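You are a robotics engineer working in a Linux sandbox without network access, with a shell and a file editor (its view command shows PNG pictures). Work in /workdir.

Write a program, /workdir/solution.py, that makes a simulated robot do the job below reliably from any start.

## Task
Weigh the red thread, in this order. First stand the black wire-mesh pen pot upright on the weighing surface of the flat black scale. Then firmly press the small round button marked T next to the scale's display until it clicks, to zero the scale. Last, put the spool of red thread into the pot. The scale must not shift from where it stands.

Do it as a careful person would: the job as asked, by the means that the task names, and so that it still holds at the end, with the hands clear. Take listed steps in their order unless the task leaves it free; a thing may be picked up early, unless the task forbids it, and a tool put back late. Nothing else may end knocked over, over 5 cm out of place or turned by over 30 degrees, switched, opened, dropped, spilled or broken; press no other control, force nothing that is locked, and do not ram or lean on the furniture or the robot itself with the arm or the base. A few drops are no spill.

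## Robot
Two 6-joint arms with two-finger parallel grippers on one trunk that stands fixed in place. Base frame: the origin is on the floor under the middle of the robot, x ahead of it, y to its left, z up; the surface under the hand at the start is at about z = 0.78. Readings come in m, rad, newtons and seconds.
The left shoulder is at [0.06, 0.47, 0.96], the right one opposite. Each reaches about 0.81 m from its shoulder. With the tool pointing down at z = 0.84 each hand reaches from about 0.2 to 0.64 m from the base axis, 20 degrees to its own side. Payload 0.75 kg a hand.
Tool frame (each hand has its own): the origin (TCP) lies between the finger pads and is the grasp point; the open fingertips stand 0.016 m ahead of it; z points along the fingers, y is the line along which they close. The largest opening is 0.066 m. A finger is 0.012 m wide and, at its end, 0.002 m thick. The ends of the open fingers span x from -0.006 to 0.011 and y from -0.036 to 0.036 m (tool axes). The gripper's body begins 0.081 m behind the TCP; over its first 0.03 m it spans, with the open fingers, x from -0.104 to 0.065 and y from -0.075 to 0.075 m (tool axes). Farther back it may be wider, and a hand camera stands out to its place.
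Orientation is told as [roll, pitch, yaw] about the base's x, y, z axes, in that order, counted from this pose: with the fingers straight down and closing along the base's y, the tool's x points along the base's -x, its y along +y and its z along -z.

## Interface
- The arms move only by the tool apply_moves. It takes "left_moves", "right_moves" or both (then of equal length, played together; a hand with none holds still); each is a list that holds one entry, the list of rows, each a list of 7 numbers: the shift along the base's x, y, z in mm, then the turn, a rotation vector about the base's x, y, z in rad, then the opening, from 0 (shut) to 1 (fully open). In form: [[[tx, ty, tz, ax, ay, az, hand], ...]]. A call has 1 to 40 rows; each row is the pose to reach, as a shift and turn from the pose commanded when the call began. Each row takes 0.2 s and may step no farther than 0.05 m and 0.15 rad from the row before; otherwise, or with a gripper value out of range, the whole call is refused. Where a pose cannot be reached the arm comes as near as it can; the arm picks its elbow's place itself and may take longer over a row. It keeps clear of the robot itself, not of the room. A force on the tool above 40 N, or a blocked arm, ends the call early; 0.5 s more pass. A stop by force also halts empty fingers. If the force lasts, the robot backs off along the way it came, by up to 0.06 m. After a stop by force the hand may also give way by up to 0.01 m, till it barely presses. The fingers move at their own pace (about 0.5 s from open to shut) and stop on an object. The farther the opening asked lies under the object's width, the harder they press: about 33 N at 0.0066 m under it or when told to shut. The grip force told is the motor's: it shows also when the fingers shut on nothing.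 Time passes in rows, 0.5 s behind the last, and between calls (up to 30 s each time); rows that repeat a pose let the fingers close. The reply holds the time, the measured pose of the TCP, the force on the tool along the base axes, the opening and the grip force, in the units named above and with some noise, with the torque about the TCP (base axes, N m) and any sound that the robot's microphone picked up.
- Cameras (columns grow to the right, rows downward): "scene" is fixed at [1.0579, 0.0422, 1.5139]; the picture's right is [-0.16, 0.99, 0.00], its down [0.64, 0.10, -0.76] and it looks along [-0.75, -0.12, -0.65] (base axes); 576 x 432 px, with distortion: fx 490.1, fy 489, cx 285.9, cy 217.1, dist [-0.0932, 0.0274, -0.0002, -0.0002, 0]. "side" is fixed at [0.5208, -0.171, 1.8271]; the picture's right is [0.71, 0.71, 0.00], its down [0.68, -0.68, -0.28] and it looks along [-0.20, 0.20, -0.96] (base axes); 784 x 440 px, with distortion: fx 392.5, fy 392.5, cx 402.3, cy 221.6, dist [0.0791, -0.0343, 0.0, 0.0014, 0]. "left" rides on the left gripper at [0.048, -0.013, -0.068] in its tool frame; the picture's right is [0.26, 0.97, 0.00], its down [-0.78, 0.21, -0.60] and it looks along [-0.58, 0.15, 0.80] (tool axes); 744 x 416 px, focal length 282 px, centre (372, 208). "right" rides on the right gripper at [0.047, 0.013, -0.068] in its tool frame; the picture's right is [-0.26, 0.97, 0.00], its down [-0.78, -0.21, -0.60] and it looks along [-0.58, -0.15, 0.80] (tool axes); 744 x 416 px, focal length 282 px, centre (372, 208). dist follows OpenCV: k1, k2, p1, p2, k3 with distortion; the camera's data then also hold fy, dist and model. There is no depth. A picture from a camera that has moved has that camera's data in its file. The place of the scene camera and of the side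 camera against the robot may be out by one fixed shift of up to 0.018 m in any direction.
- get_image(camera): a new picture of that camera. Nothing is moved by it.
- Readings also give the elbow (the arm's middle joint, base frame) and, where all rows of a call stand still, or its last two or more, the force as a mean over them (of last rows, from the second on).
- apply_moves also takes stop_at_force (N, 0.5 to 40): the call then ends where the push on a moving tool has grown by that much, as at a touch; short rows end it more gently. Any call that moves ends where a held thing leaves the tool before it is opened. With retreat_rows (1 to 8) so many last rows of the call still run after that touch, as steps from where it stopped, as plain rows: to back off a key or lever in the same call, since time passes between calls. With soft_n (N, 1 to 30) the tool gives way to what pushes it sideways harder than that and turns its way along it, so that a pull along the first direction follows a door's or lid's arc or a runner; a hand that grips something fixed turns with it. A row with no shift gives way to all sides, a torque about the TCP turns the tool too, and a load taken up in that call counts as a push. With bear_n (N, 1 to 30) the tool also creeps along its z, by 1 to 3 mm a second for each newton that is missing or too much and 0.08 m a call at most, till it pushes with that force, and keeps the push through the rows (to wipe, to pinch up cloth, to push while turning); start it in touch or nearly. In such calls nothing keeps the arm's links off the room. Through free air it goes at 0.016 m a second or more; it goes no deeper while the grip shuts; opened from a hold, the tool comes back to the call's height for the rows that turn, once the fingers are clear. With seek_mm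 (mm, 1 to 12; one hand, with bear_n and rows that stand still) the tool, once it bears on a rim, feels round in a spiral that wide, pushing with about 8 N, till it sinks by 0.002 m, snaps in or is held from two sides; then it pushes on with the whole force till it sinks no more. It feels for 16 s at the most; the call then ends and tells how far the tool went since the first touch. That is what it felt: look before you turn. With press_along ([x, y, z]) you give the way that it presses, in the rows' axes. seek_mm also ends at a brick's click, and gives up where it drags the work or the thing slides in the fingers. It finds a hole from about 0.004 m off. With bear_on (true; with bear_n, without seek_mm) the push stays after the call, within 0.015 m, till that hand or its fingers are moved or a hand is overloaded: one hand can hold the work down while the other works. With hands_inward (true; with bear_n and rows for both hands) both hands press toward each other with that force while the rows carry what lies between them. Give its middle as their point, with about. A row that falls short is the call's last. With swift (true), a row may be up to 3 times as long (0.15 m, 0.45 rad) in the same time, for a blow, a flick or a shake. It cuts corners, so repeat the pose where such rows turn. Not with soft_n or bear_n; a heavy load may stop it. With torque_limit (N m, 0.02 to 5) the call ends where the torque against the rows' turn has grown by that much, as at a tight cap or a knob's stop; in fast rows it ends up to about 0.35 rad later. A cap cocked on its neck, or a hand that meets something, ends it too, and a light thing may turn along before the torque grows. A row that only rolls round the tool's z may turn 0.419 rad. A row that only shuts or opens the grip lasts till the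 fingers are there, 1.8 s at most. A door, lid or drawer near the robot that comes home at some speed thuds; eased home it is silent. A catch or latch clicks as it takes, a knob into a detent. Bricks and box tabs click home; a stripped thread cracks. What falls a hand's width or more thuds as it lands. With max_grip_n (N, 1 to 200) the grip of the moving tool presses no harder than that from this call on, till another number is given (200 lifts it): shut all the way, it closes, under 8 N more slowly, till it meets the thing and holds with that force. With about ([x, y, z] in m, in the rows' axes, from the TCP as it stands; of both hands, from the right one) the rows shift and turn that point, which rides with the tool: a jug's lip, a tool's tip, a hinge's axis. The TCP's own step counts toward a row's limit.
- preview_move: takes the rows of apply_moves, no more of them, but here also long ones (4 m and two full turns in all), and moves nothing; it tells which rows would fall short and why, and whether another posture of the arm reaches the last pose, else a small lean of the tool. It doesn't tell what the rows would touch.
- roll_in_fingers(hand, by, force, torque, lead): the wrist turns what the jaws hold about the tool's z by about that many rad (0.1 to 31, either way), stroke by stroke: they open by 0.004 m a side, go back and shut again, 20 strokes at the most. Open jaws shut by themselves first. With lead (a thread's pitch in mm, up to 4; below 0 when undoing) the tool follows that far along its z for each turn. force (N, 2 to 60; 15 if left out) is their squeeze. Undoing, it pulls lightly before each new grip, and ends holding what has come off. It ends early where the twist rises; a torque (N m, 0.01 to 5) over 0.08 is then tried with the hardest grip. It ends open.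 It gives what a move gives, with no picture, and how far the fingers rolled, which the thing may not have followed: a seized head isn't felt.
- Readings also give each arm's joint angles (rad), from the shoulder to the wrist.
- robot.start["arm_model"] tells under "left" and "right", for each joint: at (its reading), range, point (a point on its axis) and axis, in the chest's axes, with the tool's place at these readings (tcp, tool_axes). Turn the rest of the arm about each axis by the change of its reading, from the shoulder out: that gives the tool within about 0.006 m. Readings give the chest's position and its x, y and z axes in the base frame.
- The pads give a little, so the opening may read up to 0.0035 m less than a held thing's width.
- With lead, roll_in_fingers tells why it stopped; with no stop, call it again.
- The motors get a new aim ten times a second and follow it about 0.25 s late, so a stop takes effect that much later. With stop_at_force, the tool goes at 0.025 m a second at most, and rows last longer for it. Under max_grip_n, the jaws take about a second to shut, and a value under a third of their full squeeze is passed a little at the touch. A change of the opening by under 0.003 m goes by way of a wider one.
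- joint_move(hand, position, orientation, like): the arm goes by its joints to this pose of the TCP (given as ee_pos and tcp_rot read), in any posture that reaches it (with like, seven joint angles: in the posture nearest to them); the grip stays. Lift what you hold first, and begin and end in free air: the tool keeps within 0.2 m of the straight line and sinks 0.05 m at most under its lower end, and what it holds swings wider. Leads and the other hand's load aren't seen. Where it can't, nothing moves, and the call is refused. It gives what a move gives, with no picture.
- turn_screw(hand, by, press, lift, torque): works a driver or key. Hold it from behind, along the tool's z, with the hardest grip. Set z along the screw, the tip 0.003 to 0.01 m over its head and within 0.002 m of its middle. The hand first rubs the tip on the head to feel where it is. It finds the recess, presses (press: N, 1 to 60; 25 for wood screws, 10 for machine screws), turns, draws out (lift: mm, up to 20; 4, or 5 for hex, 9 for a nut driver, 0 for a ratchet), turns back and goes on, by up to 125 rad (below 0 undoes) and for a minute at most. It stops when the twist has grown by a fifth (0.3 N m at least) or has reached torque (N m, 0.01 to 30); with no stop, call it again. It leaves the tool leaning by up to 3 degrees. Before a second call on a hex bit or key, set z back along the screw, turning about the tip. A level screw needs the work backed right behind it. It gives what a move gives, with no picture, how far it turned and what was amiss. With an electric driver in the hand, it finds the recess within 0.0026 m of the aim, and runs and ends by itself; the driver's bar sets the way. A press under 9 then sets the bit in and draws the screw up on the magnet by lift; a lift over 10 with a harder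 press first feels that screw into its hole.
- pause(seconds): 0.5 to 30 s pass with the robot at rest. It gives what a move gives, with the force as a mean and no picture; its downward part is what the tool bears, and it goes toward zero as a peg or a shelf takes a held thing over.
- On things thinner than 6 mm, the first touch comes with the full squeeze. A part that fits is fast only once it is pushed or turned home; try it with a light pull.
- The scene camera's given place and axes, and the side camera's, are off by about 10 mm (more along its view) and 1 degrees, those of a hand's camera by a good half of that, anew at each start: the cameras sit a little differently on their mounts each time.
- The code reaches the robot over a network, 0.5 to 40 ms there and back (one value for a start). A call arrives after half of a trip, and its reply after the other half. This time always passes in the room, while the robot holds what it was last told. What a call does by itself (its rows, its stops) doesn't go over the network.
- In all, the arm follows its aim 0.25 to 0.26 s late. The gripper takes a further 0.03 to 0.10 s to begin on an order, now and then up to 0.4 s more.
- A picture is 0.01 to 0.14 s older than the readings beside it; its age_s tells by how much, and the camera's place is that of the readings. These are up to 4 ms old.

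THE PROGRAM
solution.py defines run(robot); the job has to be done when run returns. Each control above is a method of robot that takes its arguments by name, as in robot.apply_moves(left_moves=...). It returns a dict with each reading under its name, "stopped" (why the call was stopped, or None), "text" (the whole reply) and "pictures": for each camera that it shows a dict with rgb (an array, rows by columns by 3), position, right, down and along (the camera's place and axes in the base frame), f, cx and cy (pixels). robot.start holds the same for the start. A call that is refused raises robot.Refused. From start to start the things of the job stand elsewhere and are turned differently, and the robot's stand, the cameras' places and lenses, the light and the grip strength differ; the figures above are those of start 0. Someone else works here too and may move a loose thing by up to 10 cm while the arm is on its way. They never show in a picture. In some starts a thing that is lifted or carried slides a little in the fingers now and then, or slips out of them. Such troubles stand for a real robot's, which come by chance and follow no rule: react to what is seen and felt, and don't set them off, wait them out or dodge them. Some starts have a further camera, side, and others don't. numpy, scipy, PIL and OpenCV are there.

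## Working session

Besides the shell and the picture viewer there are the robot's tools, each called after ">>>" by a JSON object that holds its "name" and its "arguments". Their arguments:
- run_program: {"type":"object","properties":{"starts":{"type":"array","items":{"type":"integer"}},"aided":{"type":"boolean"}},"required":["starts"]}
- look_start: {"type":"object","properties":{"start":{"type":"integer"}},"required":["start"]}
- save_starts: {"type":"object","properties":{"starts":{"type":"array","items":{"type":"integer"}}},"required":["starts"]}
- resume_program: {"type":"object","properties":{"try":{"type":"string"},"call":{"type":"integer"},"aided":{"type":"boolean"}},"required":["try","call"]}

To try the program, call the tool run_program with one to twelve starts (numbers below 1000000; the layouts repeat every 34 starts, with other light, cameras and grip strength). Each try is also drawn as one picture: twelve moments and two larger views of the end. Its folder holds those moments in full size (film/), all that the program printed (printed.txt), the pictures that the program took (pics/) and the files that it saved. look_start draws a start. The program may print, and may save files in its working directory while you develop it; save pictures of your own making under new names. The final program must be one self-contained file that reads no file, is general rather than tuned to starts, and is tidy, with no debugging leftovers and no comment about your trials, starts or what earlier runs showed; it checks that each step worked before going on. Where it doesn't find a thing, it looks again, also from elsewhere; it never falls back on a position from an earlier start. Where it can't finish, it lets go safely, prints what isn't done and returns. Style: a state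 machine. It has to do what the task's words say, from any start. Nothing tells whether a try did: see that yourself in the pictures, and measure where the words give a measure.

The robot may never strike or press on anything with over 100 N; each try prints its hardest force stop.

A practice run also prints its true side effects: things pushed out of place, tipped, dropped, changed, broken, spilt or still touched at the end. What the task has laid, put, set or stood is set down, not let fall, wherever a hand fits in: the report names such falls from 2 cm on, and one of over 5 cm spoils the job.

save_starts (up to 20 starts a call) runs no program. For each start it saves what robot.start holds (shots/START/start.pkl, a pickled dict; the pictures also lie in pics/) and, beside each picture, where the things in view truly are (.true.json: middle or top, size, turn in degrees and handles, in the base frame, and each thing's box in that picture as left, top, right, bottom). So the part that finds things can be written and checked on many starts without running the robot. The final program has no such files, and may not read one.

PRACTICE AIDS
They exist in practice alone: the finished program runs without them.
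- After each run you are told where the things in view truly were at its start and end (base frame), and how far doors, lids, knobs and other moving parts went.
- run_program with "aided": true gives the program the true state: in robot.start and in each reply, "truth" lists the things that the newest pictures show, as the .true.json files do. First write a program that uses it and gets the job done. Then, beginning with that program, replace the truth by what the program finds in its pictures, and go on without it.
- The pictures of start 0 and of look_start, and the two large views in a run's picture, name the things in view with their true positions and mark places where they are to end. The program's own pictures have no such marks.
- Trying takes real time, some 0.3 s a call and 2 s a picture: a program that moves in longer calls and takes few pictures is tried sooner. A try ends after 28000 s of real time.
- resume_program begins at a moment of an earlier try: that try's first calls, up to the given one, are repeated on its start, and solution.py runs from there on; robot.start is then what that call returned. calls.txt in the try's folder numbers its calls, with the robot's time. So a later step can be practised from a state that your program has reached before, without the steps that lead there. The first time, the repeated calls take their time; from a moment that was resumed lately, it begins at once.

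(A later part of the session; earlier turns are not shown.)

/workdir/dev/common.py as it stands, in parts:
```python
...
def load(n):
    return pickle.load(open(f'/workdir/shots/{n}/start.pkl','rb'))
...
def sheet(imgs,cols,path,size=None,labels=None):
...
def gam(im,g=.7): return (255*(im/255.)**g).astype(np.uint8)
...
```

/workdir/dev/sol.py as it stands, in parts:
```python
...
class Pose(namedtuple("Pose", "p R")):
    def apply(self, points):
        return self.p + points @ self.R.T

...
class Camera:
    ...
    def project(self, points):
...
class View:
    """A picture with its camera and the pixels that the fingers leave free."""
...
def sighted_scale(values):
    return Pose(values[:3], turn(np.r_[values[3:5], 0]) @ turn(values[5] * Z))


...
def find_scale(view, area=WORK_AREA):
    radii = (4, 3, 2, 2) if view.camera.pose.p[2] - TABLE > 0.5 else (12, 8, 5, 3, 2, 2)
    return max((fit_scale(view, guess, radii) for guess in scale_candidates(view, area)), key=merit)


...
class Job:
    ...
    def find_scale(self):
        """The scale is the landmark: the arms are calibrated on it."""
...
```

>>> {"name": "run_program", "arguments": {"starts": [50013,61207,72391,83555,94718,105902,217086,328270,439454,550638,661822,773006]}}

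```text
start 50013: the program ran to its end; ended at 165 s after 89 calls; force stops 0; side effects: none; picture: runs/022_start50013/film.png
truly, at the start (base frame, m): pen pot middle [0.476, 0.057, 0.829], turned -29.0 degrees; parcel scale pan top [0.45, -0.113, 0.798], turned -88.0 degrees; parcel scale tare button middle [0.348, -0.172, 0.799], slid to -0.0 (shut 0.0, open 0.002); thread spool middle [0.477, -0.318, 0.801], turned -129.0 degrees; parcel scale middle [0.432, -0.114, 0.789], turned -88.0 degrees; thread spool middle [0.385, -0.356, 0.801], turned -90.0 degrees
truly, at the end (base frame, m): pen pot middle [0.455, -0.113, 0.847], turned -62.0 degrees; parcel scale pan top [0.45, -0.113, 0.798], turned -88.0 degrees; parcel scale tare button middle [0.348, -0.172, 0.799], slid to -0.0 (shut 0.0, open 0.002); thread spool middle [0.471, -0.1, 0.823], turned -106.0 degrees; parcel scale middle [0.432, -0.114, 0.789], turned -88.0 degrees; thread spool middle [0.385, -0.356, 0.801], turned -90.0 degrees
truly, parts that move: parcel scale tare button slides from 0 (shut) to 2 (open) mm: -0 at the start, -0 to 2 on the way, -0 at the end

start 61207: the program ran to its end; ended at 152 s after 79 calls; force stops 0; side effects: none; picture: runs/022_start61207/film.png
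truly, at the start (base frame, m): pen pot middle [0.409, 0.083, 0.829], turned 122.0 degrees; parcel scale pan top [0.483, -0.148, 0.798], turned -90.0 degrees; parcel scale tare button middle [0.379, -0.203, 0.799], slid to -0.0 (shut 0.0, open 0.002); thread spool middle [0.446, -0.481, 0.801], turned 95.0 degrees; parcel scale middle [0.465, -0.148, 0.789], turned -90.0 degrees; thread spool middle [0.385, -0.378, 0.801], turned -90.0 degrees; pack of black mini mesh middle [0.711, -0.36, 0.877]
truly, at the end (base frame, m): pen pot middle [0.488, -0.146, 0.847], turned 74.0 degrees; parcel scale pan top [0.483, -0.148, 0.798], turned -90.0 degrees; parcel scale tare button middle [0.379, -0.203, 0.799], slid to -0.0 (shut 0.0, open 0.002); thread spool middle [0.504, -0.133, 0.823], turned 134.0 degrees; parcel scale middle [0.465, -0.148, 0.789], turned -90.0 degrees; thread spool middle [0.385, -0.378, 0.801], turned -90.0 degrees
truly, parts that move: parcel scale tare button slides from 0 (shut) to 2 (open) mm: -0 at the start, -0 to 2 on the way, -0 at the end

start 72391: the program ran to its end; ended at 262 s after 135 calls; force stops 0; side effects: none; picture: runs/022_start72391/film.png
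truly, at the start (base frame, m): pen pot middle [0.428, 0.137, 0.829], turned -72.0 degrees; parcel scale pan top [0.483, -0.086, 0.798], turned -90.0 degrees; parcel scale tare button middle [0.379, -0.141, 0.799], slid to -0.0 (shut 0.0, open 0.002); thread spool middle [0.513, -0.281, 0.801], turned 47.0 degrees; parcel scale middle [0.465, -0.086, 0.789], turned -90.0 degrees; thread spool middle [0.385, -0.316, 0.801], turned -90.0 degrees
truly, at the end (base frame, m): pen pot middle [0.487, -0.084, 0.847], turned -101.0 degrees; parcel scale pan top [0.483, -0.086, 0.798], turned -90.0 degrees; parcel scale tare button middle [0.379, -0.141, 0.799], slid to -0.0 (shut 0.0, open 0.002); thread spool middle [0.5, -0.072, 0.823], turned 66.0 degrees; parcel scale middle [0.465, -0.086, 0.789], turned -90.0 degrees; thread spool middle [0.385, -0.316, 0.801], turned -90.0 degrees
truly, parts that move: parcel scale tare button slides from 0 (shut) to 2 (open) mm: -0 at the start, -0 to 2 on the way, -0 at the end; front flap of the cork carton turns from 0 (shut) to 110 (open) degrees: 78 at the start, 78 to 78 on the way, 78 at the end; left flap of the cork carton turns from 0 (shut) to 110 (open) degrees: 104 at the start, 104 to 104 on the way, 104 at the end

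start 83555: the program ran to its end; ended at 179 s after 87 calls; force stops 0; side effects: none; picture: runs/022_start83555/film.png
truly, at the start (base frame, m): pen pot middle [0.347, 0.173, 0.829], turned 35.0 degrees; parcel scale pan top [0.437, -0.05, 0.798], turned -109.0 degrees; parcel scale tare button middle [0.321, -0.068, 0.799], slid to -0.0 (shut 0.0, open 0.002); thread spool middle [0.471, -0.305, 0.801], turned -119.0 degrees; parcel scale middle [0.42, -0.044, 0.789], turned -109.0 degrees; thread spool middle [0.385, -0.357, 0.801], turned -90.0 degrees
truly, at the end (base frame, m): pen pot middle [0.427, -0.035, 0.847], turned -42.0 degrees; parcel scale pan top [0.437, -0.05, 0.798], turned -109.0 degrees; parcel scale tare button middle [0.321, -0.068, 0.799], slid to -0.0 (shut 0.0, open 0.002); thread spool middle [0.429, -0.042, 0.816], turned -67.0 degrees; parcel scale middle [0.42, -0.044, 0.789], turned -109.0 degrees; thread spool middle [0.385, -0.357, 0.801], turned -90.0 degrees
truly, parts that move: parcel scale tare button slides from 0 (shut) to 2 (open) mm: -0 at the start, -0 to 2 on the way, -0 at the end

start 94718: the program ran to its end; ended at 224 s after 117 calls; force stops 0; side effects: none; picture: runs/022_start94718/film.png
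truly, at the start (base frame, m): pen pot middle [0.429, 0.184, 0.829], turned 65.0 degrees; parcel scale pan top [0.454, -0.157, 0.798], turned -73.0 degrees; parcel scale tare button middle [0.37, -0.239, 0.799], slid to -0.0 (shut 0.0, open 0.002); thread spool middle [0.34, -0.441, 0.801], turned 126.0 degrees; parcel scale middle [0.437, -0.162, 0.789], turned -73.0 degrees; thread spool middle [0.302, -0.33, 0.801], turned -90.0 degrees; pack of black mini mesh middle [0.711, -0.36, 0.877]; small wicker basket middle [0.778, -0.387, 0.867], turned -92.0 degrees; pack of navy mini mesh middle [0.794, -0.37, 0.88]
truly, at the end (base frame, m): pen pot middle [0.46, -0.154, 0.847], turned -8.0 degrees; parcel scale pan top [0.454, -0.157, 0.798], turned -73.0 degrees; parcel scale tare button middle [0.37, -0.239, 0.799], slid to -0.0 (shut 0.0, open 0.002); thread spool middle [0.474, -0.142, 0.823], turned 156.0 degrees; parcel scale middle [0.437, -0.162, 0.789], turned -73.0 degrees; thread spool middle [0.302, -0.33, 0.801], turned -90.0 degrees
truly, parts that move: parcel scale tare button slides from 0 (shut) to 2 (open) mm: -0 at the start, -0 to 2 on the way, -0 at the end

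start 105902: the program ran to its end; ended at 192 s after 94 calls; force stops 0; side effects: none; picture: runs/022_start105902/film.png
truly, at the start (base frame, m): pen pot middle [0.47, 0.179, 0.829], turned 165.0 degrees; parcel scale pan top [0.416, -0.099, 0.798], turned -96.0 degrees; parcel scale tare button middle [0.307, -0.143, 0.799], slid to -0.0 (shut 0.0, open 0.002); thread spool middle [0.477, -0.288, 0.801], turned 100.0 degrees; parcel scale middle [0.398, -0.097, 0.789], turned -96.0 degrees; thread spool middle [0.385, -0.366, 0.801], turned -90.0 degrees; white headband middle [0.759, 0.697, 0.887]
truly, at the end (base frame, m): pen pot middle [0.416, -0.095, 0.847], turned 96.0 degrees; parcel scale pan top [0.416, -0.099, 0.798], turned -96.0 degrees; parcel scale tare button middle [0.307, -0.143, 0.799], slid to -0.0 (shut 0.0, open 0.002); thread spool middle [0.407, -0.107, 0.823], turned 51.0 degrees; parcel scale middle [0.398, -0.097, 0.789], turned -96.0 degrees; thread spool middle [0.385, -0.366, 0.801], turned -90.0 degrees
truly, parts that move: parcel scale tare button slides from 0 (shut) to 2 (open) mm: -0 at the start, -0 to 2 on the way, -0 at the end

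start 217086: the program ran to its end; ended at 219 s after 112 calls; force stops 0; side effects: none; picture: runs/022_start217086/film.png
truly, at the start (base frame, m): pen pot middle [0.51, 0.092, 0.829], turned 82.0 degrees; parcel scale pan top [0.582, -0.08, 0.798], turned -79.0 degrees; parcel scale tare button middle [0.49, -0.153, 0.799], slid to -0.0 (shut 0.0, open 0.002); thread spool middle [0.478, -0.302, 0.801], turned -154.0 degrees; parcel scale middle [0.564, -0.083, 0.789], turned -79.0 degrees; thread spool middle [0.435, -0.351, 0.801], turned -90.0 degrees
truly, at the end (base frame, m): pen pot middle [0.58, -0.081, 0.847], turned 51.0 degrees; parcel scale pan top [0.582, -0.08, 0.798], turned -79.0 degrees; parcel scale tare button middle [0.49, -0.153, 0.799], slid to -0.0 (shut 0.0, open 0.002); thread spool middle [0.598, -0.069, 0.823], turned -171.0 degrees; parcel scale middle [0.564, -0.083, 0.789], turned -79.0 degrees; thread spool middle [0.435, -0.351, 0.801], turned -90.0 degrees
truly, parts that move: parcel scale tare button slides from 0 (shut) to 2 (open) mm: -0 at the start, -0 to 2 on the way, -0 at the end

start 328270: the program ran to its end; ended at 214 s after 108 calls; force stops 0; side effects: none; picture: runs/022_start328270/film.png
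truly, at the start (base frame, m): pen pot middle [0.385, 0.216, 0.829], turned -165.0 degrees; parcel scale pan top [0.535, -0.063, 0.798], turned -68.0 degrees; parcel scale tare button middle [0.459, -0.154, 0.799], slid to -0.0 (shut 0.0, open 0.002); thread spool middle [0.474, -0.359, 0.801], turned 111.0 degrees; parcel scale middle [0.518, -0.07, 0.789], turned -68.0 degrees; thread spool middle [0.465, -0.28, 0.801], turned -90.0 degrees
truly, at the end (base frame, m): pen pot middle [0.529, -0.069, 0.847], turned 165.0 degrees; parcel scale pan top [0.535, -0.063, 0.798], turned -68.0 degrees; parcel scale tare button middle [0.459, -0.154, 0.799], slid to -0.0 (shut 0.0, open 0.002); thread spool middle [0.546, -0.055, 0.823], turned 107.0 degrees; parcel scale middle [0.518, -0.07, 0.789], turned -68.0 degrees; thread spool middle [0.465, -0.28, 0.801], turned -90.0 degrees
truly, parts that move: parcel scale tare button slides from 0 (shut) to 2 (open) mm: -0 at the start, -0 to 2 on the way, -0 at the end

start 439454: the program ran to its end; ended at 162 s after 86 calls; force stops 0; side effects: none; picture: runs/022_start439454/film.png
truly, at the start (base frame, m): pen pot middle [0.432, 0.026, 0.829], turned 71.0 degrees; parcel scale pan top [0.483, -0.214, 0.798], turned -90.0 degrees; parcel scale tare button middle [0.379, -0.269, 0.799], slid to -0.0 (shut 0.0, open 0.002); thread spool middle [0.53, -0.347, 0.801], turned 121.0 degrees; parcel scale middle [0.465, -0.214, 0.789], turned -90.0 degrees; thread spool middle [0.385, -0.444, 0.801], turned -90.0 degrees; pack of black mini mesh middle [0.711, -0.31, 0.877]; small wicker basket middle [0.778, -0.337, 0.867], turned -92.0 degrees; pack of navy mini mesh middle [0.794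, -0.32, 0.88]
truly, at the end (base frame, m): pen pot middle [0.488, -0.213, 0.847], turned 42.0 degrees; parcel scale pan top [0.483, -0.214, 0.798], turned -90.0 degrees; parcel scale tare button middle [0.379, -0.269, 0.799], slid to -0.0 (shut 0.0, open 0.002); thread spool middle [0.475, -0.228, 0.823], turned 79.0 degrees; parcel scale middle [0.465, -0.214, 0.789], turned -90.0 degrees; thread spool middle [0.385, -0.444, 0.801], turned -90.0 degrees
truly, parts that move: parcel scale tare button slides from 0 (shut) to 2 (open) mm: -0 at the start, -0 to 2 on the way, -0 at the end

start 550638: the program ran to its end; ended at 211 s after 111 calls; force stops 0; side effects: none; picture: runs/022_start550638/film.png
truly, at the start (base frame, m): pen pot middle [0.428, 0.101, 0.829], turned -170.0 degrees; parcel scale pan top [0.439, -0.15, 0.798], turned -71.0 degrees; parcel scale tare button middle [0.358, -0.236, 0.799], slid to -0.0 (shut 0.0, open 0.002); thread spool middle [0.414, -0.336, 0.801], turned -123.0 degrees; parcel scale middle [0.422, -0.156, 0.789], turned -71.0 degrees; thread spool middle [0.385, -0.424, 0.801], turned -90.0 degrees
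truly, at the end (base frame, m): pen pot middle [0.444, -0.146, 0.847], turned 114.0 degrees; parcel scale pan top [0.439, -0.15, 0.798], turned -71.0 degrees; parcel scale tare button middle [0.358, -0.236, 0.799], slid to -0.0 (shut 0.0, open 0.002); thread spool middle [0.436, -0.155, 0.816], turned -50.0 degrees; parcel scale middle [0.422, -0.156, 0.789], turned -71.0 degrees; thread spool middle [0.385, -0.424, 0.801], turned -90.0 degrees
truly, parts that move: parcel scale tare button slides from 0 (shut) to 2 (open) mm: -0 at the start, -0 to 2 on the way, -0 at the end

start 661822: the program ran to its end; ended at 211 s after 110 calls; force stops 0; side effects: none; picture: runs/022_start661822/film.png
truly, at the start (base frame, m): pen pot middle [0.426, 0.168, 0.829], turned 130.0 degrees; parcel scale pan top [0.464, -0.131, 0.798], turned -78.0 degrees; parcel scale tare button middle [0.373, -0.206, 0.799], slid to -0.0 (shut 0.0, open 0.002); thread spool middle [0.588, -0.438, 0.801], turned -85.0 degrees; parcel scale middle [0.446, -0.135, 0.789], turned -78.0 degrees; thread spool middle [0.486, -0.33, 0.801], turned -90.0 degrees
truly, at the end (base frame, m): pen pot middle [0.468, -0.128, 0.847], turned 60.0 degrees; parcel scale pan top [0.464, -0.131, 0.798], turned -78.0 degrees; parcel scale tare button middle [0.373, -0.206, 0.799], slid to -0.0 (shut 0.0, open 0.002); thread spool middle [0.478, -0.132, 0.823], turned -51.0 degrees; parcel scale middle [0.446, -0.135, 0.789], turned -78.0 degrees; thread spool middle [0.486, -0.33, 0.801], turned -90.0 degrees
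truly, parts that move: parcel scale tare button slides from 0 (shut) to 2 (open) mm: -0 at the start, -0 to 2 on the way, -0 at the end; front flap of the cork carton turns from 0 (shut) to 110 (open) degrees: 78 at the start, 78 to 78 on the way, 78 at the end; left flap of the cork carton turns from 0 (shut) to 110 (open) degrees: 104 at the start, 104 to 104 on the way, 104 at the end; right flap of the cork carton turns from 0 (shut) to 110 (open) degrees: 112 at the start, 112 to 112 on the way, 112 at the end

start 773006: the program ran to its end; ended at 194 s after 100 calls; force stops 0; side effects: none; picture: runs/022_start773006/film.png
truly, at the start (base frame, m): pen pot middle [0.448, 0.167, 0.829], turned -39.0 degrees; parcel scale pan top [0.414, -0.076, 0.798], turned -107.0 degrees; parcel scale tare button middle [0.299, -0.098, 0.799], slid to -0.0 (shut 0.0, open 0.002); thread spool middle [0.433, -0.301, 0.801], turned 33.0 degrees; parcel scale middle [0.397, -0.071, 0.789], turned -107.0 degrees; thread spool middle [0.301, -0.28, 0.801], turned -90.0 degrees
truly, at the end (base frame, m): pen pot middle [0.415, -0.07, 0.847], turned -120.0 degrees; parcel scale pan top [0.414, -0.076, 0.798], turned -107.0 degrees; parcel scale tare button middle [0.299, -0.098, 0.799], slid to -0.0 (shut 0.0, open 0.002); thread spool middle [0.423, -0.071, 0.816], turned -45.0 degrees; parcel scale middle [0.397, -0.071, 0.789], turned -107.0 degrees; thread spool middle [0.301, -0.28, 0.801], turned -90.0 degrees
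truly, parts that move: parcel scale tare button slides from 0 (shut) to 2 (open) mm: -0 at the start, -0 to 2 on the way, -0 at the end
```

```bash
cd /workdir/dev; cat > t_end.py <<'EOF'
import sys
from common import *
ims=[];lab=[]
for d in sorted(glob.glob('/workdir/runs/%s_start*'%sys.argv[1])):
    fs=sorted(f for f in glob.glob(d+'/pics/*.png') if f.endswith(('_right.png','_left.png')))
    im=gam(cv2.imread(fs[-1])[...,::-1],.7).copy()
    ims.append(im[:330,150:620][::-1,::-1].copy()); lab.append(d.split('start')[1])
sheet(ims,4,'/workdir/view/a.png',(400,281),lab)
EOF
python3 t_end.py 022
```

```text
(no output)
```

View /workdir/view/a.png

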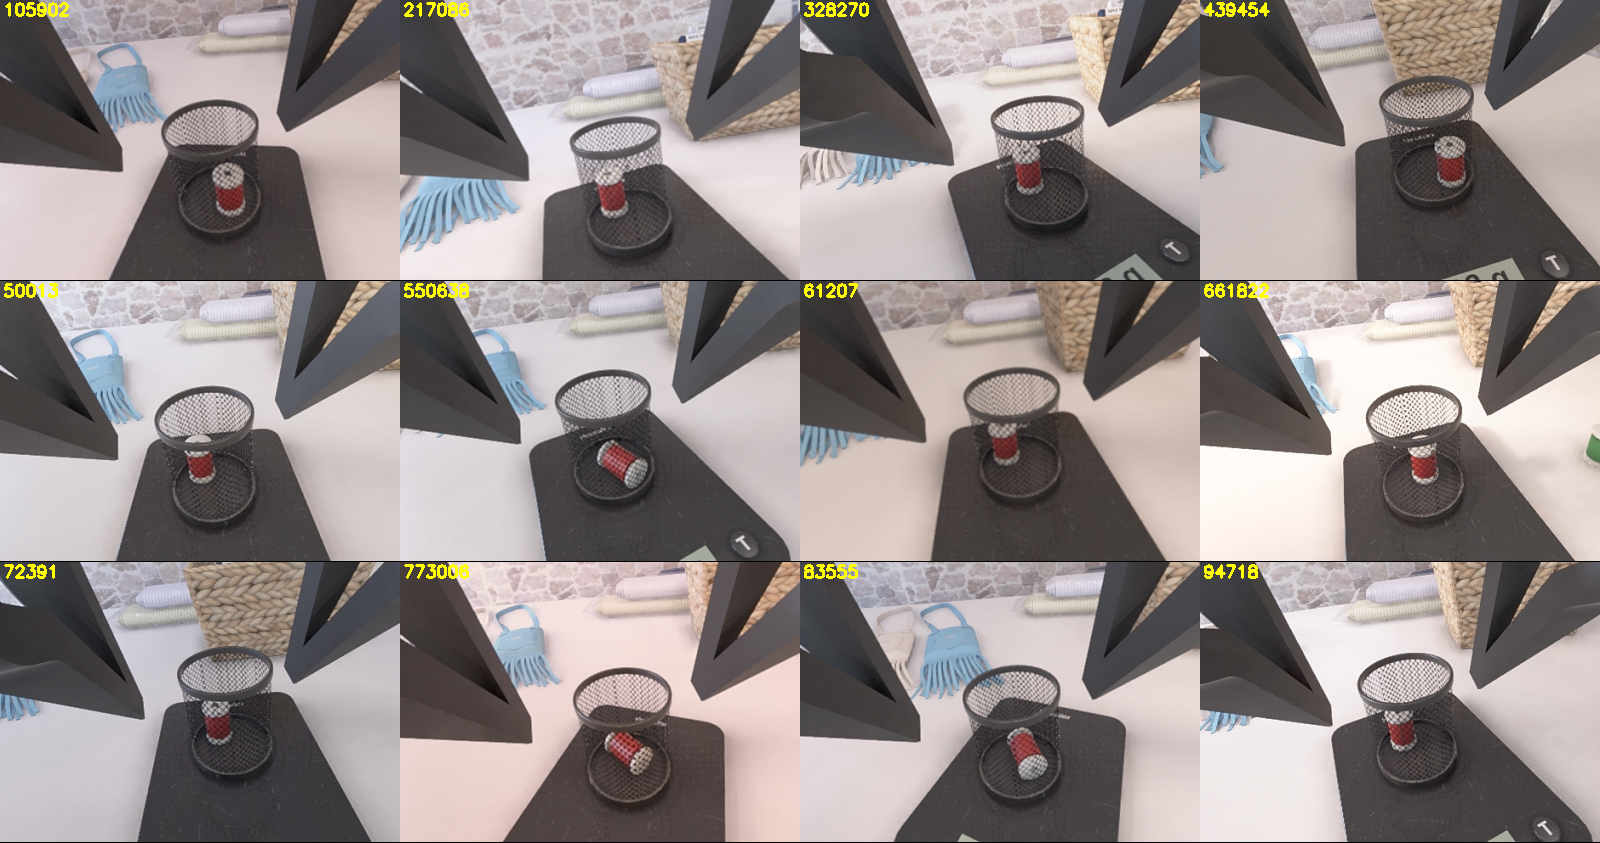

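View /workdir/runs/022_start72391/film.png

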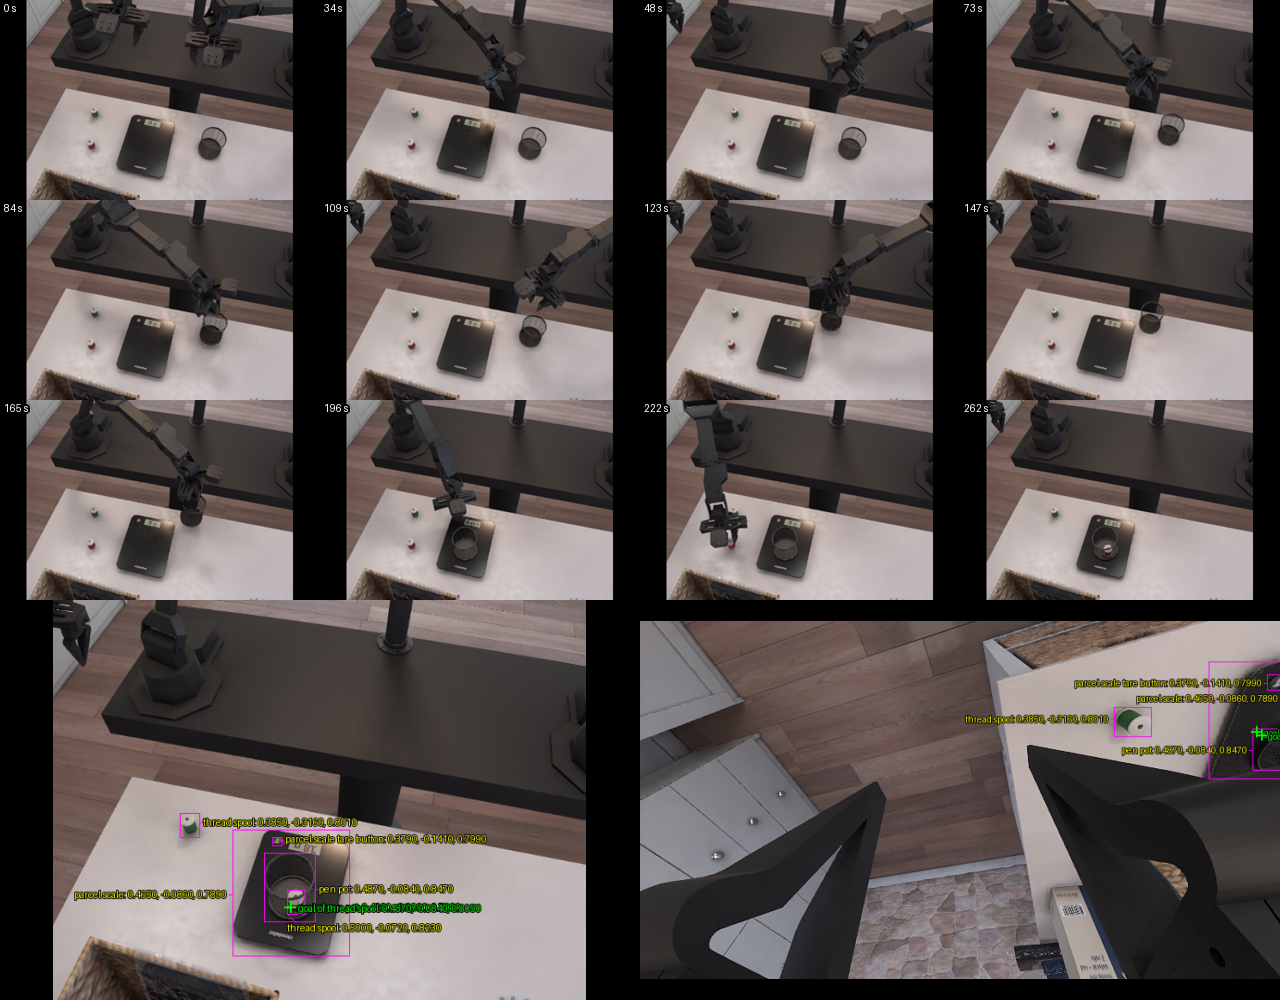

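```bash
cd /workdir/dev; ls ../runs/022_start72391/film | tr '\n' ' '; cat > t_end.py <<'EOF'
import sys
from common import *
import sol as S
ims=[];lab=[]
for d in sorted(glob.glob('/workdir/runs/%s_start*'%sys.argv[1])):
    fs=sorted(f for f in glob.glob(d+'/film/*.png') if 'end' not in os.path.basename(f) and 'right' not in f and 'left' not in f)
    cam=json.load(open(d+'/pics/000_scene.json')); cam=cam.get('camera',cam)
    cam['rgb']=cv2.imread(d+'/pics/000_scene.png')[...,::-1]
    sc=S.sighted_scale(S.find_scale(S.View(S.Camera(cam))).values)
    im=cv2.imread(fs[-1])[...,::-1]
    g=np.dstack(np.meshgrid(np.linspace(-.08,.08,320),np.linspace(-.04,-.125,170)))
    px=S.Camera(cam).project(sc.apply(np.dstack([g,0*g[...,0]])))*im.shape[1]/cam['rgb'].shape[1]
    ims.append(gam(cv2.remap(im.copy(),np.float32(px),None,cv2.INTER_CUBIC),.8)); lab.append(d.split('start')[1])
print(fs[-1])
sheet(ims,4,'/workdir/view/a.png',(320,170),lab)
EOF
python3 t_end.py 022
```

```text
00_0s.png 01_34s.png 02_48s.png 03_73s.png 04_84s.png 05_109s.png 06_123s.png 07_147s.png 08_165s.png 09_196s.png 10_222s.png 11_262s.png /workdir/runs/022_start94718/film/11_224s.png
```

View /workdir/view/a.png

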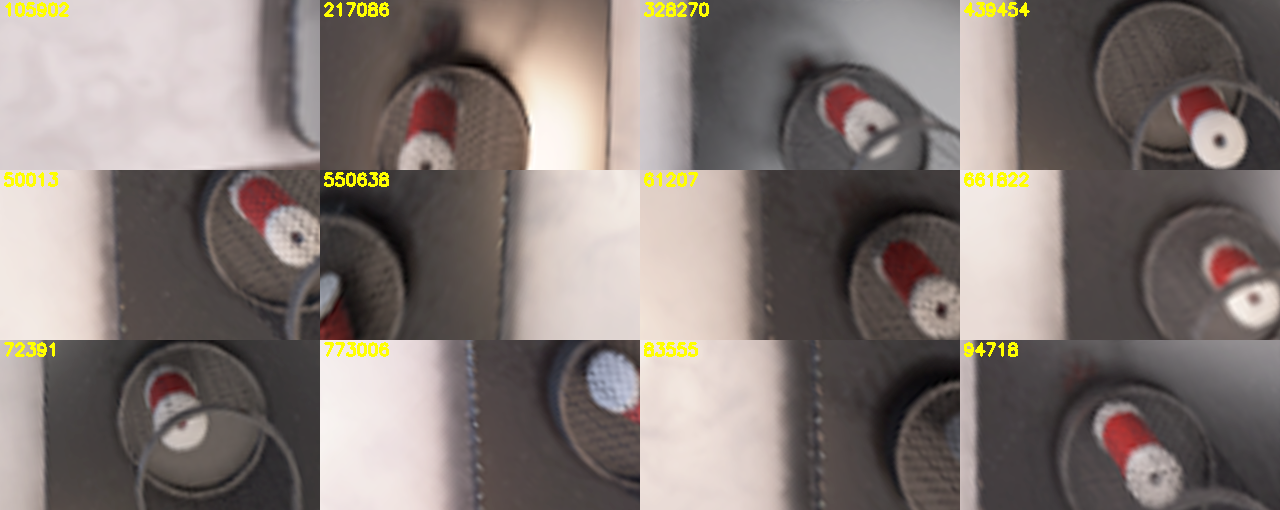

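```bash
cd /workdir/dev; cat > t_end.py <<'EOF'
import sys
from common import *
ims=[];lab=[]
for d in sorted(glob.glob('/workdir/runs/%s_start*'%sys.argv[1])):
    im=cv2.imread(sorted(glob.glob(d+'/film/*.png'))[-1])[...,::-1]
    f=im.astype(np.float32)+10; e=cv2.GaussianBlur((f[...,0]-f[...,1:].max(2))/f[...,0],(0,0),1.5)
    y,x=np.unravel_index(e.argmax(),e.shape); k=im.shape[1]/576
    p=cv2.copyMakeBorder(im.copy(),300,300,300,300,0); y+=300;x+=300
    ims.append(gam(p[y-int(95*k):y+int(15*k),x-int(75*k):x+int(75*k)][::-1,::-1].copy(),.85)); lab.append(d.split('start')[1])
print(im.shape)
sheet(ims,4,'/workdir/view/a.png',(375,275),lab)
EOF
python3 t_end.py 022
```

```text
(400, 640, 3)
```

View /workdir/view/a.png

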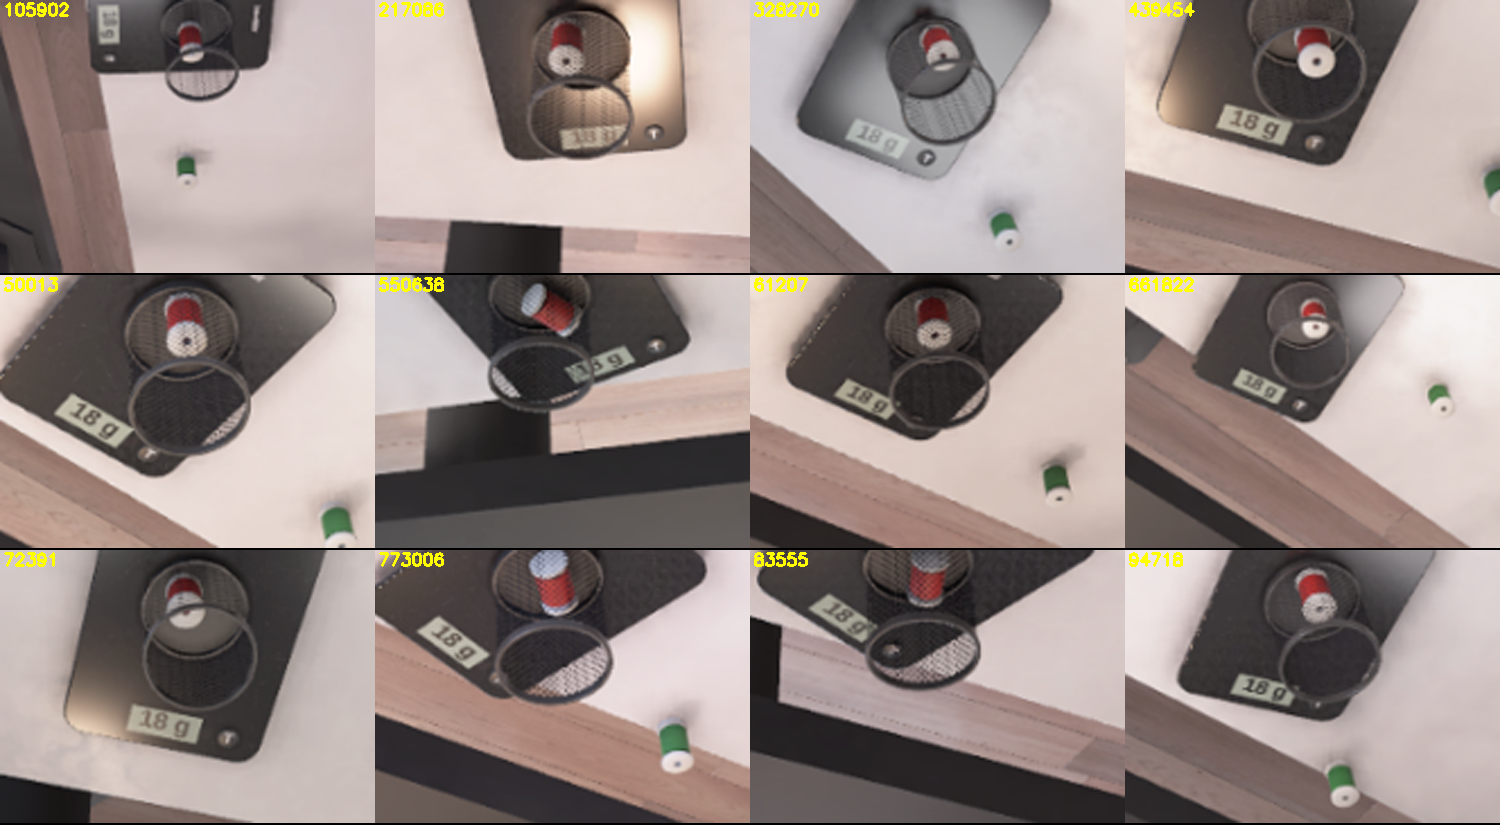

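>>> {"name": "run_program", "arguments": {"starts": [680001,714002,748003,782009,816010,850013,884014,918019,952021,986027,340029,374032]}}

```text
start 680001: the program ran to its end; ended at 227 s after 112 calls; force stops 0; side effects: none; picture: runs/023_start680001/film.png
truly, at the start (base frame, m): pen pot middle [0.477, 0.13, 0.829], turned -86.0 degrees; parcel scale pan top [0.563, -0.21, 0.798], turned -103.0 degrees; parcel scale tare button middle [0.449, -0.24, 0.799], slid to -0.0 (shut 0.0, open 0.002); thread spool middle [0.556, -0.47, 0.801], turned 94.0 degrees; parcel scale middle [0.545, -0.206, 0.789], turned -103.0 degrees; thread spool middle [0.482, -0.38, 0.801], turned -90.0 degrees
truly, at the end (base frame, m): pen pot middle [0.569, -0.209, 0.847], turned -146.0 degrees; parcel scale pan top [0.563, -0.21, 0.798], turned -103.0 degrees; parcel scale tare button middle [0.449, -0.24, 0.799], slid to -0.0 (shut 0.0, open 0.002); thread spool middle [0.586, -0.2, 0.823], turned 121.0 degrees; parcel scale middle [0.545, -0.206, 0.789], turned -103.0 degrees; thread spool middle [0.482, -0.38, 0.801], turned -90.0 degrees
truly, parts that move: parcel scale tare button slides from 0 (shut) to 2 (open) mm: -0 at the start, -0 to 2 on the way, -0 at the end; front flap of the cork carton turns from 0 (shut) to 110 (open) degrees: 78 at the start, 78 to 78 on the way, 78 at the end; left flap of the cork carton turns from 0 (shut) to 110 (open) degrees: 104 at the start, 104 to 104 on the way, 104 at the end

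start 714002: the program ran to its end; ended at 190 s after 93 calls; force stops 0; side effects: none; picture: runs/023_start714002/film.png
truly, at the start (base frame, m): pen pot middle [0.472, 0.324, 0.829], turned -166.0 degrees; parcel scale pan top [0.548, -0.021, 0.798], turned -78.0 degrees; parcel scale tare button middle [0.457, -0.097, 0.799], slid to -0.0 (shut 0.0, open 0.002); thread spool middle [0.494, -0.246, 0.801], turned -29.0 degrees; parcel scale middle [0.53, -0.025, 0.789], turned -78.0 degrees; thread spool middle [0.435, -0.224, 0.801], turned -90.0 degrees
truly, at the end (base frame, m): pen pot middle [0.541, -0.025, 0.847], turned 104.0 degrees; parcel scale pan top [0.548, -0.021, 0.798], turned -78.0 degrees; parcel scale tare button middle [0.457, -0.097, 0.799], slid to -0.0 (shut 0.0, open 0.002); thread spool middle [0.555, -0.01, 0.823], turned 46.0 degrees; parcel scale middle [0.53, -0.025, 0.789], turned -78.0 degrees; thread spool middle [0.435, -0.224, 0.801], turned -90.0 degrees
truly, parts that move: parcel scale tare button slides from 0 (shut) to 2 (open) mm: -0 at the start, -0 to 2 on the way, -0 at the end

start 748003: the program ran to its end; ended at 160 s after 81 calls; force stops 0; side effects: none; picture: runs/023_start748003/film.png
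truly, at the start (base frame, m): pen pot middle [0.365, 0.065, 0.829], turned -82.0 degrees; parcel scale pan top [0.522, -0.241, 0.798], turned -112.0 degrees; parcel scale tare button middle [0.405, -0.253, 0.799], slid to -0.0 (shut 0.0, open 0.002); thread spool middle [0.449, -0.446, 0.801], turned 44.0 degrees; parcel scale middle [0.505, -0.234, 0.789], turned -112.0 degrees; thread spool middle [0.385, -0.47, 0.801], turned -90.0 degrees; white headband middle [0.759, 0.647, 0.887]
truly, at the end (base frame, m): pen pot middle [0.526, -0.24, 0.847], turned -134.0 degrees; parcel scale pan top [0.522, -0.241, 0.798], turned -112.0 degrees; parcel scale tare button middle [0.405, -0.253, 0.799], slid to -0.0 (shut 0.0, open 0.002); thread spool middle [0.514, -0.243, 0.823], turned 52.0 degrees; parcel scale middle [0.505, -0.234, 0.789], turned -112.0 degrees; thread spool middle [0.385, -0.47, 0.801], turned -90.0 degrees
truly, parts that move: parcel scale tare button slides from 0 (shut) to 2 (open) mm: -0 at the start, -0 to 2 on the way, -0 at the end

start 782009: the program ran to its end; ended at 227 s after 113 calls; force stops 0; side effects: none; picture: runs/023_start782009/film.png
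truly, at the start (base frame, m): pen pot middle [0.436, 0.156, 0.829], turned -101.0 degrees; parcel scale pan top [0.457, -0.179, 0.798], turned -61.0 degrees; parcel scale tare button middle [0.392, -0.278, 0.799], slid to -0.0 (shut 0.0, open 0.002); thread spool middle [0.41, -0.467, 0.801], turned 165.0 degrees; parcel scale middle [0.441, -0.188, 0.789], turned -61.0 degrees; thread spool middle [0.305, -0.38, 0.801], turned -90.0 degrees; pack of black mini mesh middle [0.711, -0.41, 0.877]; small wicker basket middle [0.778, -0.437, 0.867], turned -92.0 degrees; pack of navy mini mesh middle [0.794, -0.42, 0.88]; pack of white mini mesh middle [0.82, -0.452, 0.887]
truly, at the end (base frame, m): pen pot middle [0.47, -0.178, 0.847], turned 166.0 degrees; parcel scale pan top [0.457, -0.179, 0.798], turned -61.0 degrees; parcel scale tare button middle [0.392, -0.278, 0.799], slid to -0.0 (shut 0.0, open 0.002); thread spool middle [0.484, -0.168, 0.823], turned -159.0 degrees; parcel scale middle [0.441, -0.188, 0.789], turned -61.0 degrees; thread spool middle [0.305, -0.38, 0.801], turned -90.0 degrees
truly, parts that move: parcel scale tare button slides from 0 (shut) to 2 (open) mm: -0 at the start, -0 to 2 on the way, -0 at the end

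start 816010: the program ran to its end; ended at 189 s after 92 calls; force stops 0; side effects: none; picture: runs/023_start816010/film.png
truly, at the start (base frame, m): pen pot middle [0.5, 0.105, 0.829], turned 130.0 degrees; parcel scale pan top [0.402, -0.091, 0.798], turned -88.0 degrees; parcel scale tare button middle [0.3, -0.151, 0.799], slid to -0.0 (shut 0.0, open 0.002); thread spool middle [0.402, -0.331, 0.801], turned 84.0 degrees; parcel scale middle [0.384, -0.092, 0.789], turned -88.0 degrees; thread spool middle [0.35, -0.28, 0.801], turned -90.0 degrees; white headband middle [0.759, 0.747, 0.887]
truly, at the end (base frame, m): pen pot middle [0.393, -0.088, 0.847], turned 89.0 degrees; parcel scale pan top [0.402, -0.091, 0.798], turned -88.0 degrees; parcel scale tare button middle [0.3, -0.151, 0.799], slid to -0.0 (shut 0.0, open 0.002); thread spool middle [0.387, -0.092, 0.823], turned 157.0 degrees; parcel scale middle [0.384, -0.092, 0.789], turned -88.0 degrees; thread spool middle [0.35, -0.28, 0.801], turned -90.0 degrees
truly, parts that move: parcel scale tare button slides from 0 (shut) to 2 (open) mm: -0 at the start, -0 to 2 on the way, -0 at the end

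start 850013: the program ran to its end; ended at 188 s after 88 calls; force stops 0; side effects: none; picture: runs/023_start850013/film.png
truly, at the start (base frame, m): pen pot middle [0.39, 0.15, 0.829], turned -179.0 degrees; parcel scale pan top [0.429, -0.097, 0.798], turned -98.0 degrees; parcel scale tare button middle [0.318, -0.138, 0.799], slid to -0.0 (shut 0.0, open 0.002); thread spool middle [0.476, -0.386, 0.801], turned 62.0 degrees; parcel scale middle [0.411, -0.095, 0.789], turned -98.0 degrees; thread spool middle [0.385, -0.39, 0.801], turned -90.0 degrees
truly, at the end (base frame, m): pen pot middle [0.424, -0.099, 0.847], turned 115.0 degrees; parcel scale pan top [0.429, -0.097, 0.798], turned -98.0 degrees; parcel scale tare button middle [0.318, -0.138, 0.799], slid to -0.0 (shut 0.0, open 0.002); thread spool middle [0.434, -0.087, 0.823], turned 94.0 degrees; parcel scale middle [0.411, -0.095, 0.789], turned -98.0 degrees; thread spool middle [0.385, -0.39, 0.801], turned -90.0 degrees
truly, parts that move: parcel scale tare button slides from 0 (shut) to 2 (open) mm: -0 at the start, -0 to 2 on the way, -0 at the end; front flap of the cork carton turns from 0 (shut) to 110 (open) degrees: 78 at the start, 78 to 78 on the way, 78 at the end

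start 884014: the program ran to its end; ended at 222 s after 109 calls; force stops 0; side effects: none; picture: runs/023_start884014/film.png
truly, at the start (base frame, m): pen pot middle [0.488, 0.085, 0.829], turned 32.0 degrees; parcel scale pan top [0.539, -0.142, 0.798], turned -101.0 degrees; parcel scale tare button middle [0.426, -0.177, 0.799], slid to -0.0 (shut 0.0, open 0.002); thread spool middle [0.483, -0.5, 0.801], turned 101.0 degrees; parcel scale middle [0.521, -0.139, 0.789], turned -101.0 degrees; thread spool middle [0.385, -0.429, 0.801], turned -90.0 degrees
truly, at the end (base frame, m): pen pot middle [0.538, -0.143, 0.847], turned 11.0 degrees; parcel scale pan top [0.539, -0.142, 0.798], turned -101.0 degrees; parcel scale tare button middle [0.426, -0.177, 0.799], slid to -0.0 (shut 0.0, open 0.002); thread spool middle [0.556, -0.131, 0.823], turned 142.0 degrees; parcel scale middle [0.521, -0.139, 0.789], turned -101.0 degrees; thread spool middle [0.385, -0.429, 0.801], turned -90.0 degrees
truly, parts that move: parcel scale tare button slides from 0 (shut) to 2 (open) mm: -0 at the start, -0 to 2 on the way, -0 at the end; front flap of the cork carton turns from 0 (shut) to 110 (open) degrees: 78 at the start, 78 to 78 on the way, 78 at the end; left flap of the cork carton turns from 0 (shut) to 110 (open) degrees: 104 at the start, 104 to 104 on the way, 104 at the end; right flap of the cork carton turns from 0 (shut) to 110 (open) degrees: 112 at the start, 112 to 112 on the way, 112 at the end

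start 918019: the program ran to its end; ended at 189 s after 90 calls; force stops 0; side effects: none; picture: runs/023_start918019/film.png
truly, at the start (base frame, m): pen pot middle [0.345, 0.176, 0.829], turned 30.0 degrees; parcel scale pan top [0.427, -0.073, 0.798], turned -57.0 degrees; parcel scale tare button middle [0.37, -0.176, 0.799], slid to -0.0 (shut 0.0, open 0.002); thread spool middle [0.495, -0.253, 0.801], turned 100.0 degrees; parcel scale middle [0.412, -0.083, 0.789], turned -57.0 degrees; thread spool middle [0.35, -0.28, 0.801], turned -90.0 degrees
truly, at the end (base frame, m): pen pot middle [0.413, -0.06, 0.847], turned -33.0 degrees; parcel scale pan top [0.427, -0.073, 0.798], turned -57.0 degrees; parcel scale tare button middle [0.37, -0.176, 0.799], slid to -0.0 (shut 0.0, open 0.002); thread spool middle [0.416, -0.063, 0.816], turned 126.0 degrees; parcel scale middle [0.412, -0.083, 0.789], turned -57.0 degrees; thread spool middle [0.35, -0.28, 0.801], turned -90.0 degrees
truly, parts that move: parcel scale tare button slides from 0 (shut) to 2 (open) mm: -0 at the start, -0 to 2 on the way, -0 at the end

start 952021: the program ran to its end; ended at 227 s after 109 calls; force stops 0; side effects: none; picture: runs/023_start952021/film.png
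truly, at the start (base frame, m): pen pot middle [0.389, 0.206, 0.829], turned 85.0 degrees; parcel scale pan top [0.425, -0.097, 0.798], turned -68.0 degrees; parcel scale tare button middle [0.349, -0.187, 0.799], slid to -0.0 (shut 0.0, open 0.002); thread spool middle [0.385, -0.491, 0.801], turned -145.0 degrees; parcel scale middle [0.408, -0.104, 0.789], turned -68.0 degrees; thread spool middle [0.316, -0.38, 0.801], turned -90.0 degrees; pack of black mini mesh middle [0.711, -0.41, 0.877]
truly, at the end (base frame, m): pen pot middle [0.433, -0.098, 0.847], turned 30.0 degrees; parcel scale pan top [0.425, -0.097, 0.798], turned -68.0 degrees; parcel scale tare button middle [0.349, -0.187, 0.799], slid to -0.0 (shut 0.0, open 0.002); thread spool middle [0.447, -0.082, 0.823], turned -94.0 degrees; parcel scale middle [0.408, -0.104, 0.789], turned -68.0 degrees; thread spool middle [0.316, -0.38, 0.801], turned -90.0 degrees
truly, parts that move: parcel scale tare button slides from 0 (shut) to 2 (open) mm: -0 at the start, -0 to 1.7 on the way, -0 at the end

start 986027: the program ran to its end; ended at 156 s after 79 calls; force stops 0; side effects: none; picture: runs/023_start986027/film.png
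truly, at the start (base frame, m): pen pot middle [0.39, 0.114, 0.829], turned 105.0 degrees; parcel scale pan top [0.506, -0.106, 0.798], turned -42.0 degrees; parcel scale tare button middle [0.477, -0.22, 0.799], slid to -0.0 (shut 0.0, open 0.002); thread spool middle [0.438, -0.336, 0.801], turned -111.0 degrees; parcel scale middle [0.494, -0.119, 0.789], turned -42.0 degrees; thread spool middle [0.385, -0.344, 0.801], turned -90.0 degrees; pack of black mini mesh middle [0.711, -0.31, 0.877]
truly, at the end (base frame, m): pen pot middle [0.508, -0.103, 0.847], turned 94.0 degrees; parcel scale pan top [0.506, -0.106, 0.798], turned -42.0 degrees; parcel scale tare button middle [0.477, -0.22, 0.799], slid to -0.0 (shut 0.0, open 0.002); thread spool middle [0.524, -0.092, 0.823], turned -66.0 degrees; parcel scale middle [0.494, -0.119, 0.789], turned -42.0 degrees; thread spool middle [0.385, -0.344, 0.801], turned -90.0 degrees
truly, parts that move: parcel scale tare button slides from 0 (shut) to 2 (open) mm: -0 at the start, -0 to 2 on the way, -0 at the end

start 340029: the program ran to its end; ended at 187 s after 88 calls; force stops 0; side effects: none; picture: runs/023_start340029/film.png
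truly, at the start (base frame, m): pen pot middle [0.474, 0.108, 0.829], turned -24.0 degrees; parcel scale pan top [0.439, -0.088, 0.798], turned -85.0 degrees; parcel scale tare button middle [0.34, -0.151, 0.799], slid to -0.0 (shut 0.0, open 0.002); thread spool middle [0.518, -0.355, 0.801], turned 71.0 degrees; parcel scale middle [0.421, -0.089, 0.789], turned -85.0 degrees; thread spool middle [0.299, -0.33, 0.801], turned -90.0 degrees; pack of black mini mesh middle [0.711, -0.36, 0.877]
truly, at the end (base frame, m): pen pot middle [0.439, -0.094, 0.847], turned -103.0 degrees; parcel scale pan top [0.439, -0.088, 0.798], turned -85.0 degrees; parcel scale tare button middle [0.34, -0.151, 0.799], slid to -0.0 (shut 0.0, open 0.002); thread spool middle [0.441, -0.095, 0.823], turned 92.0 degrees; parcel scale middle [0.421, -0.089, 0.789], turned -85.0 degrees; thread spool middle [0.299, -0.33, 0.801], turned -90.0 degrees
truly, parts that move: parcel scale tare button slides from 0 (shut) to 2 (open) mm: -0 at the start, -0 to 2 on the way, -0 at the end; front flap of the cork carton turns from 0 (shut) to 110 (open) degrees: 78 at the start, 78 to 78 on the way, 78 at the end; left flap of the cork carton turns from 0 (shut) to 110 (open) degrees: 104 at the start, 104 to 104 on the way, 104 at the end

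start 374032: the program ran to its end; ended at 190 s after 93 calls; force stops 0; side effects: none; picture: runs/023_start374032/film.png
truly, at the start (base frame, m): pen pot middle [0.399, 0.207, 0.829], turned -167.0 degrees; parcel scale pan top [0.448, 0.015, 0.798], turned -94.0 degrees; parcel scale tare button middle [0.341, -0.034, 0.799], slid to -0.0 (shut 0.0, open 0.002); thread spool middle [0.511, -0.187, 0.801], turned -16.0 degrees; parcel scale middle [0.43, 0.016, 0.789], turned -94.0 degrees; thread spool middle [0.339, -0.28, 0.801], turned -90.0 degrees
truly, at the end (base frame, m): pen pot middle [0.451, 0.009, 0.847], turned 145.0 degrees; parcel scale pan top [0.448, 0.015, 0.798], turned -94.0 degrees; parcel scale tare button middle [0.341, -0.034, 0.799], slid to -0.0 (shut 0.0, open 0.002); thread spool middle [0.451, 0.009, 0.816], turned -61.0 degrees; parcel scale middle [0.43, 0.016, 0.789], turned -94.0 degrees; thread spool middle [0.339, -0.28, 0.801], turned -90.0 degrees
truly, parts that move: parcel scale tare button slides from 0 (shut) to 2 (open) mm: -0 at the start, -0 to 2 on the way, -0 at the end
```

```bash
cd /workdir/dev; md5sum ../solution.py ../runs/023_start952021/solution.py; python3 t_end.py 023; cat ../runs/02[23]_*/printed.txt | wc -c
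```

```text
09cf62730bc8e138414c42de3bdd9df9  ../solution.py
09cf62730bc8e138414c42de3bdd9df9  ../runs/023_start952021/solution.py
(400, 640, 3)
0
```

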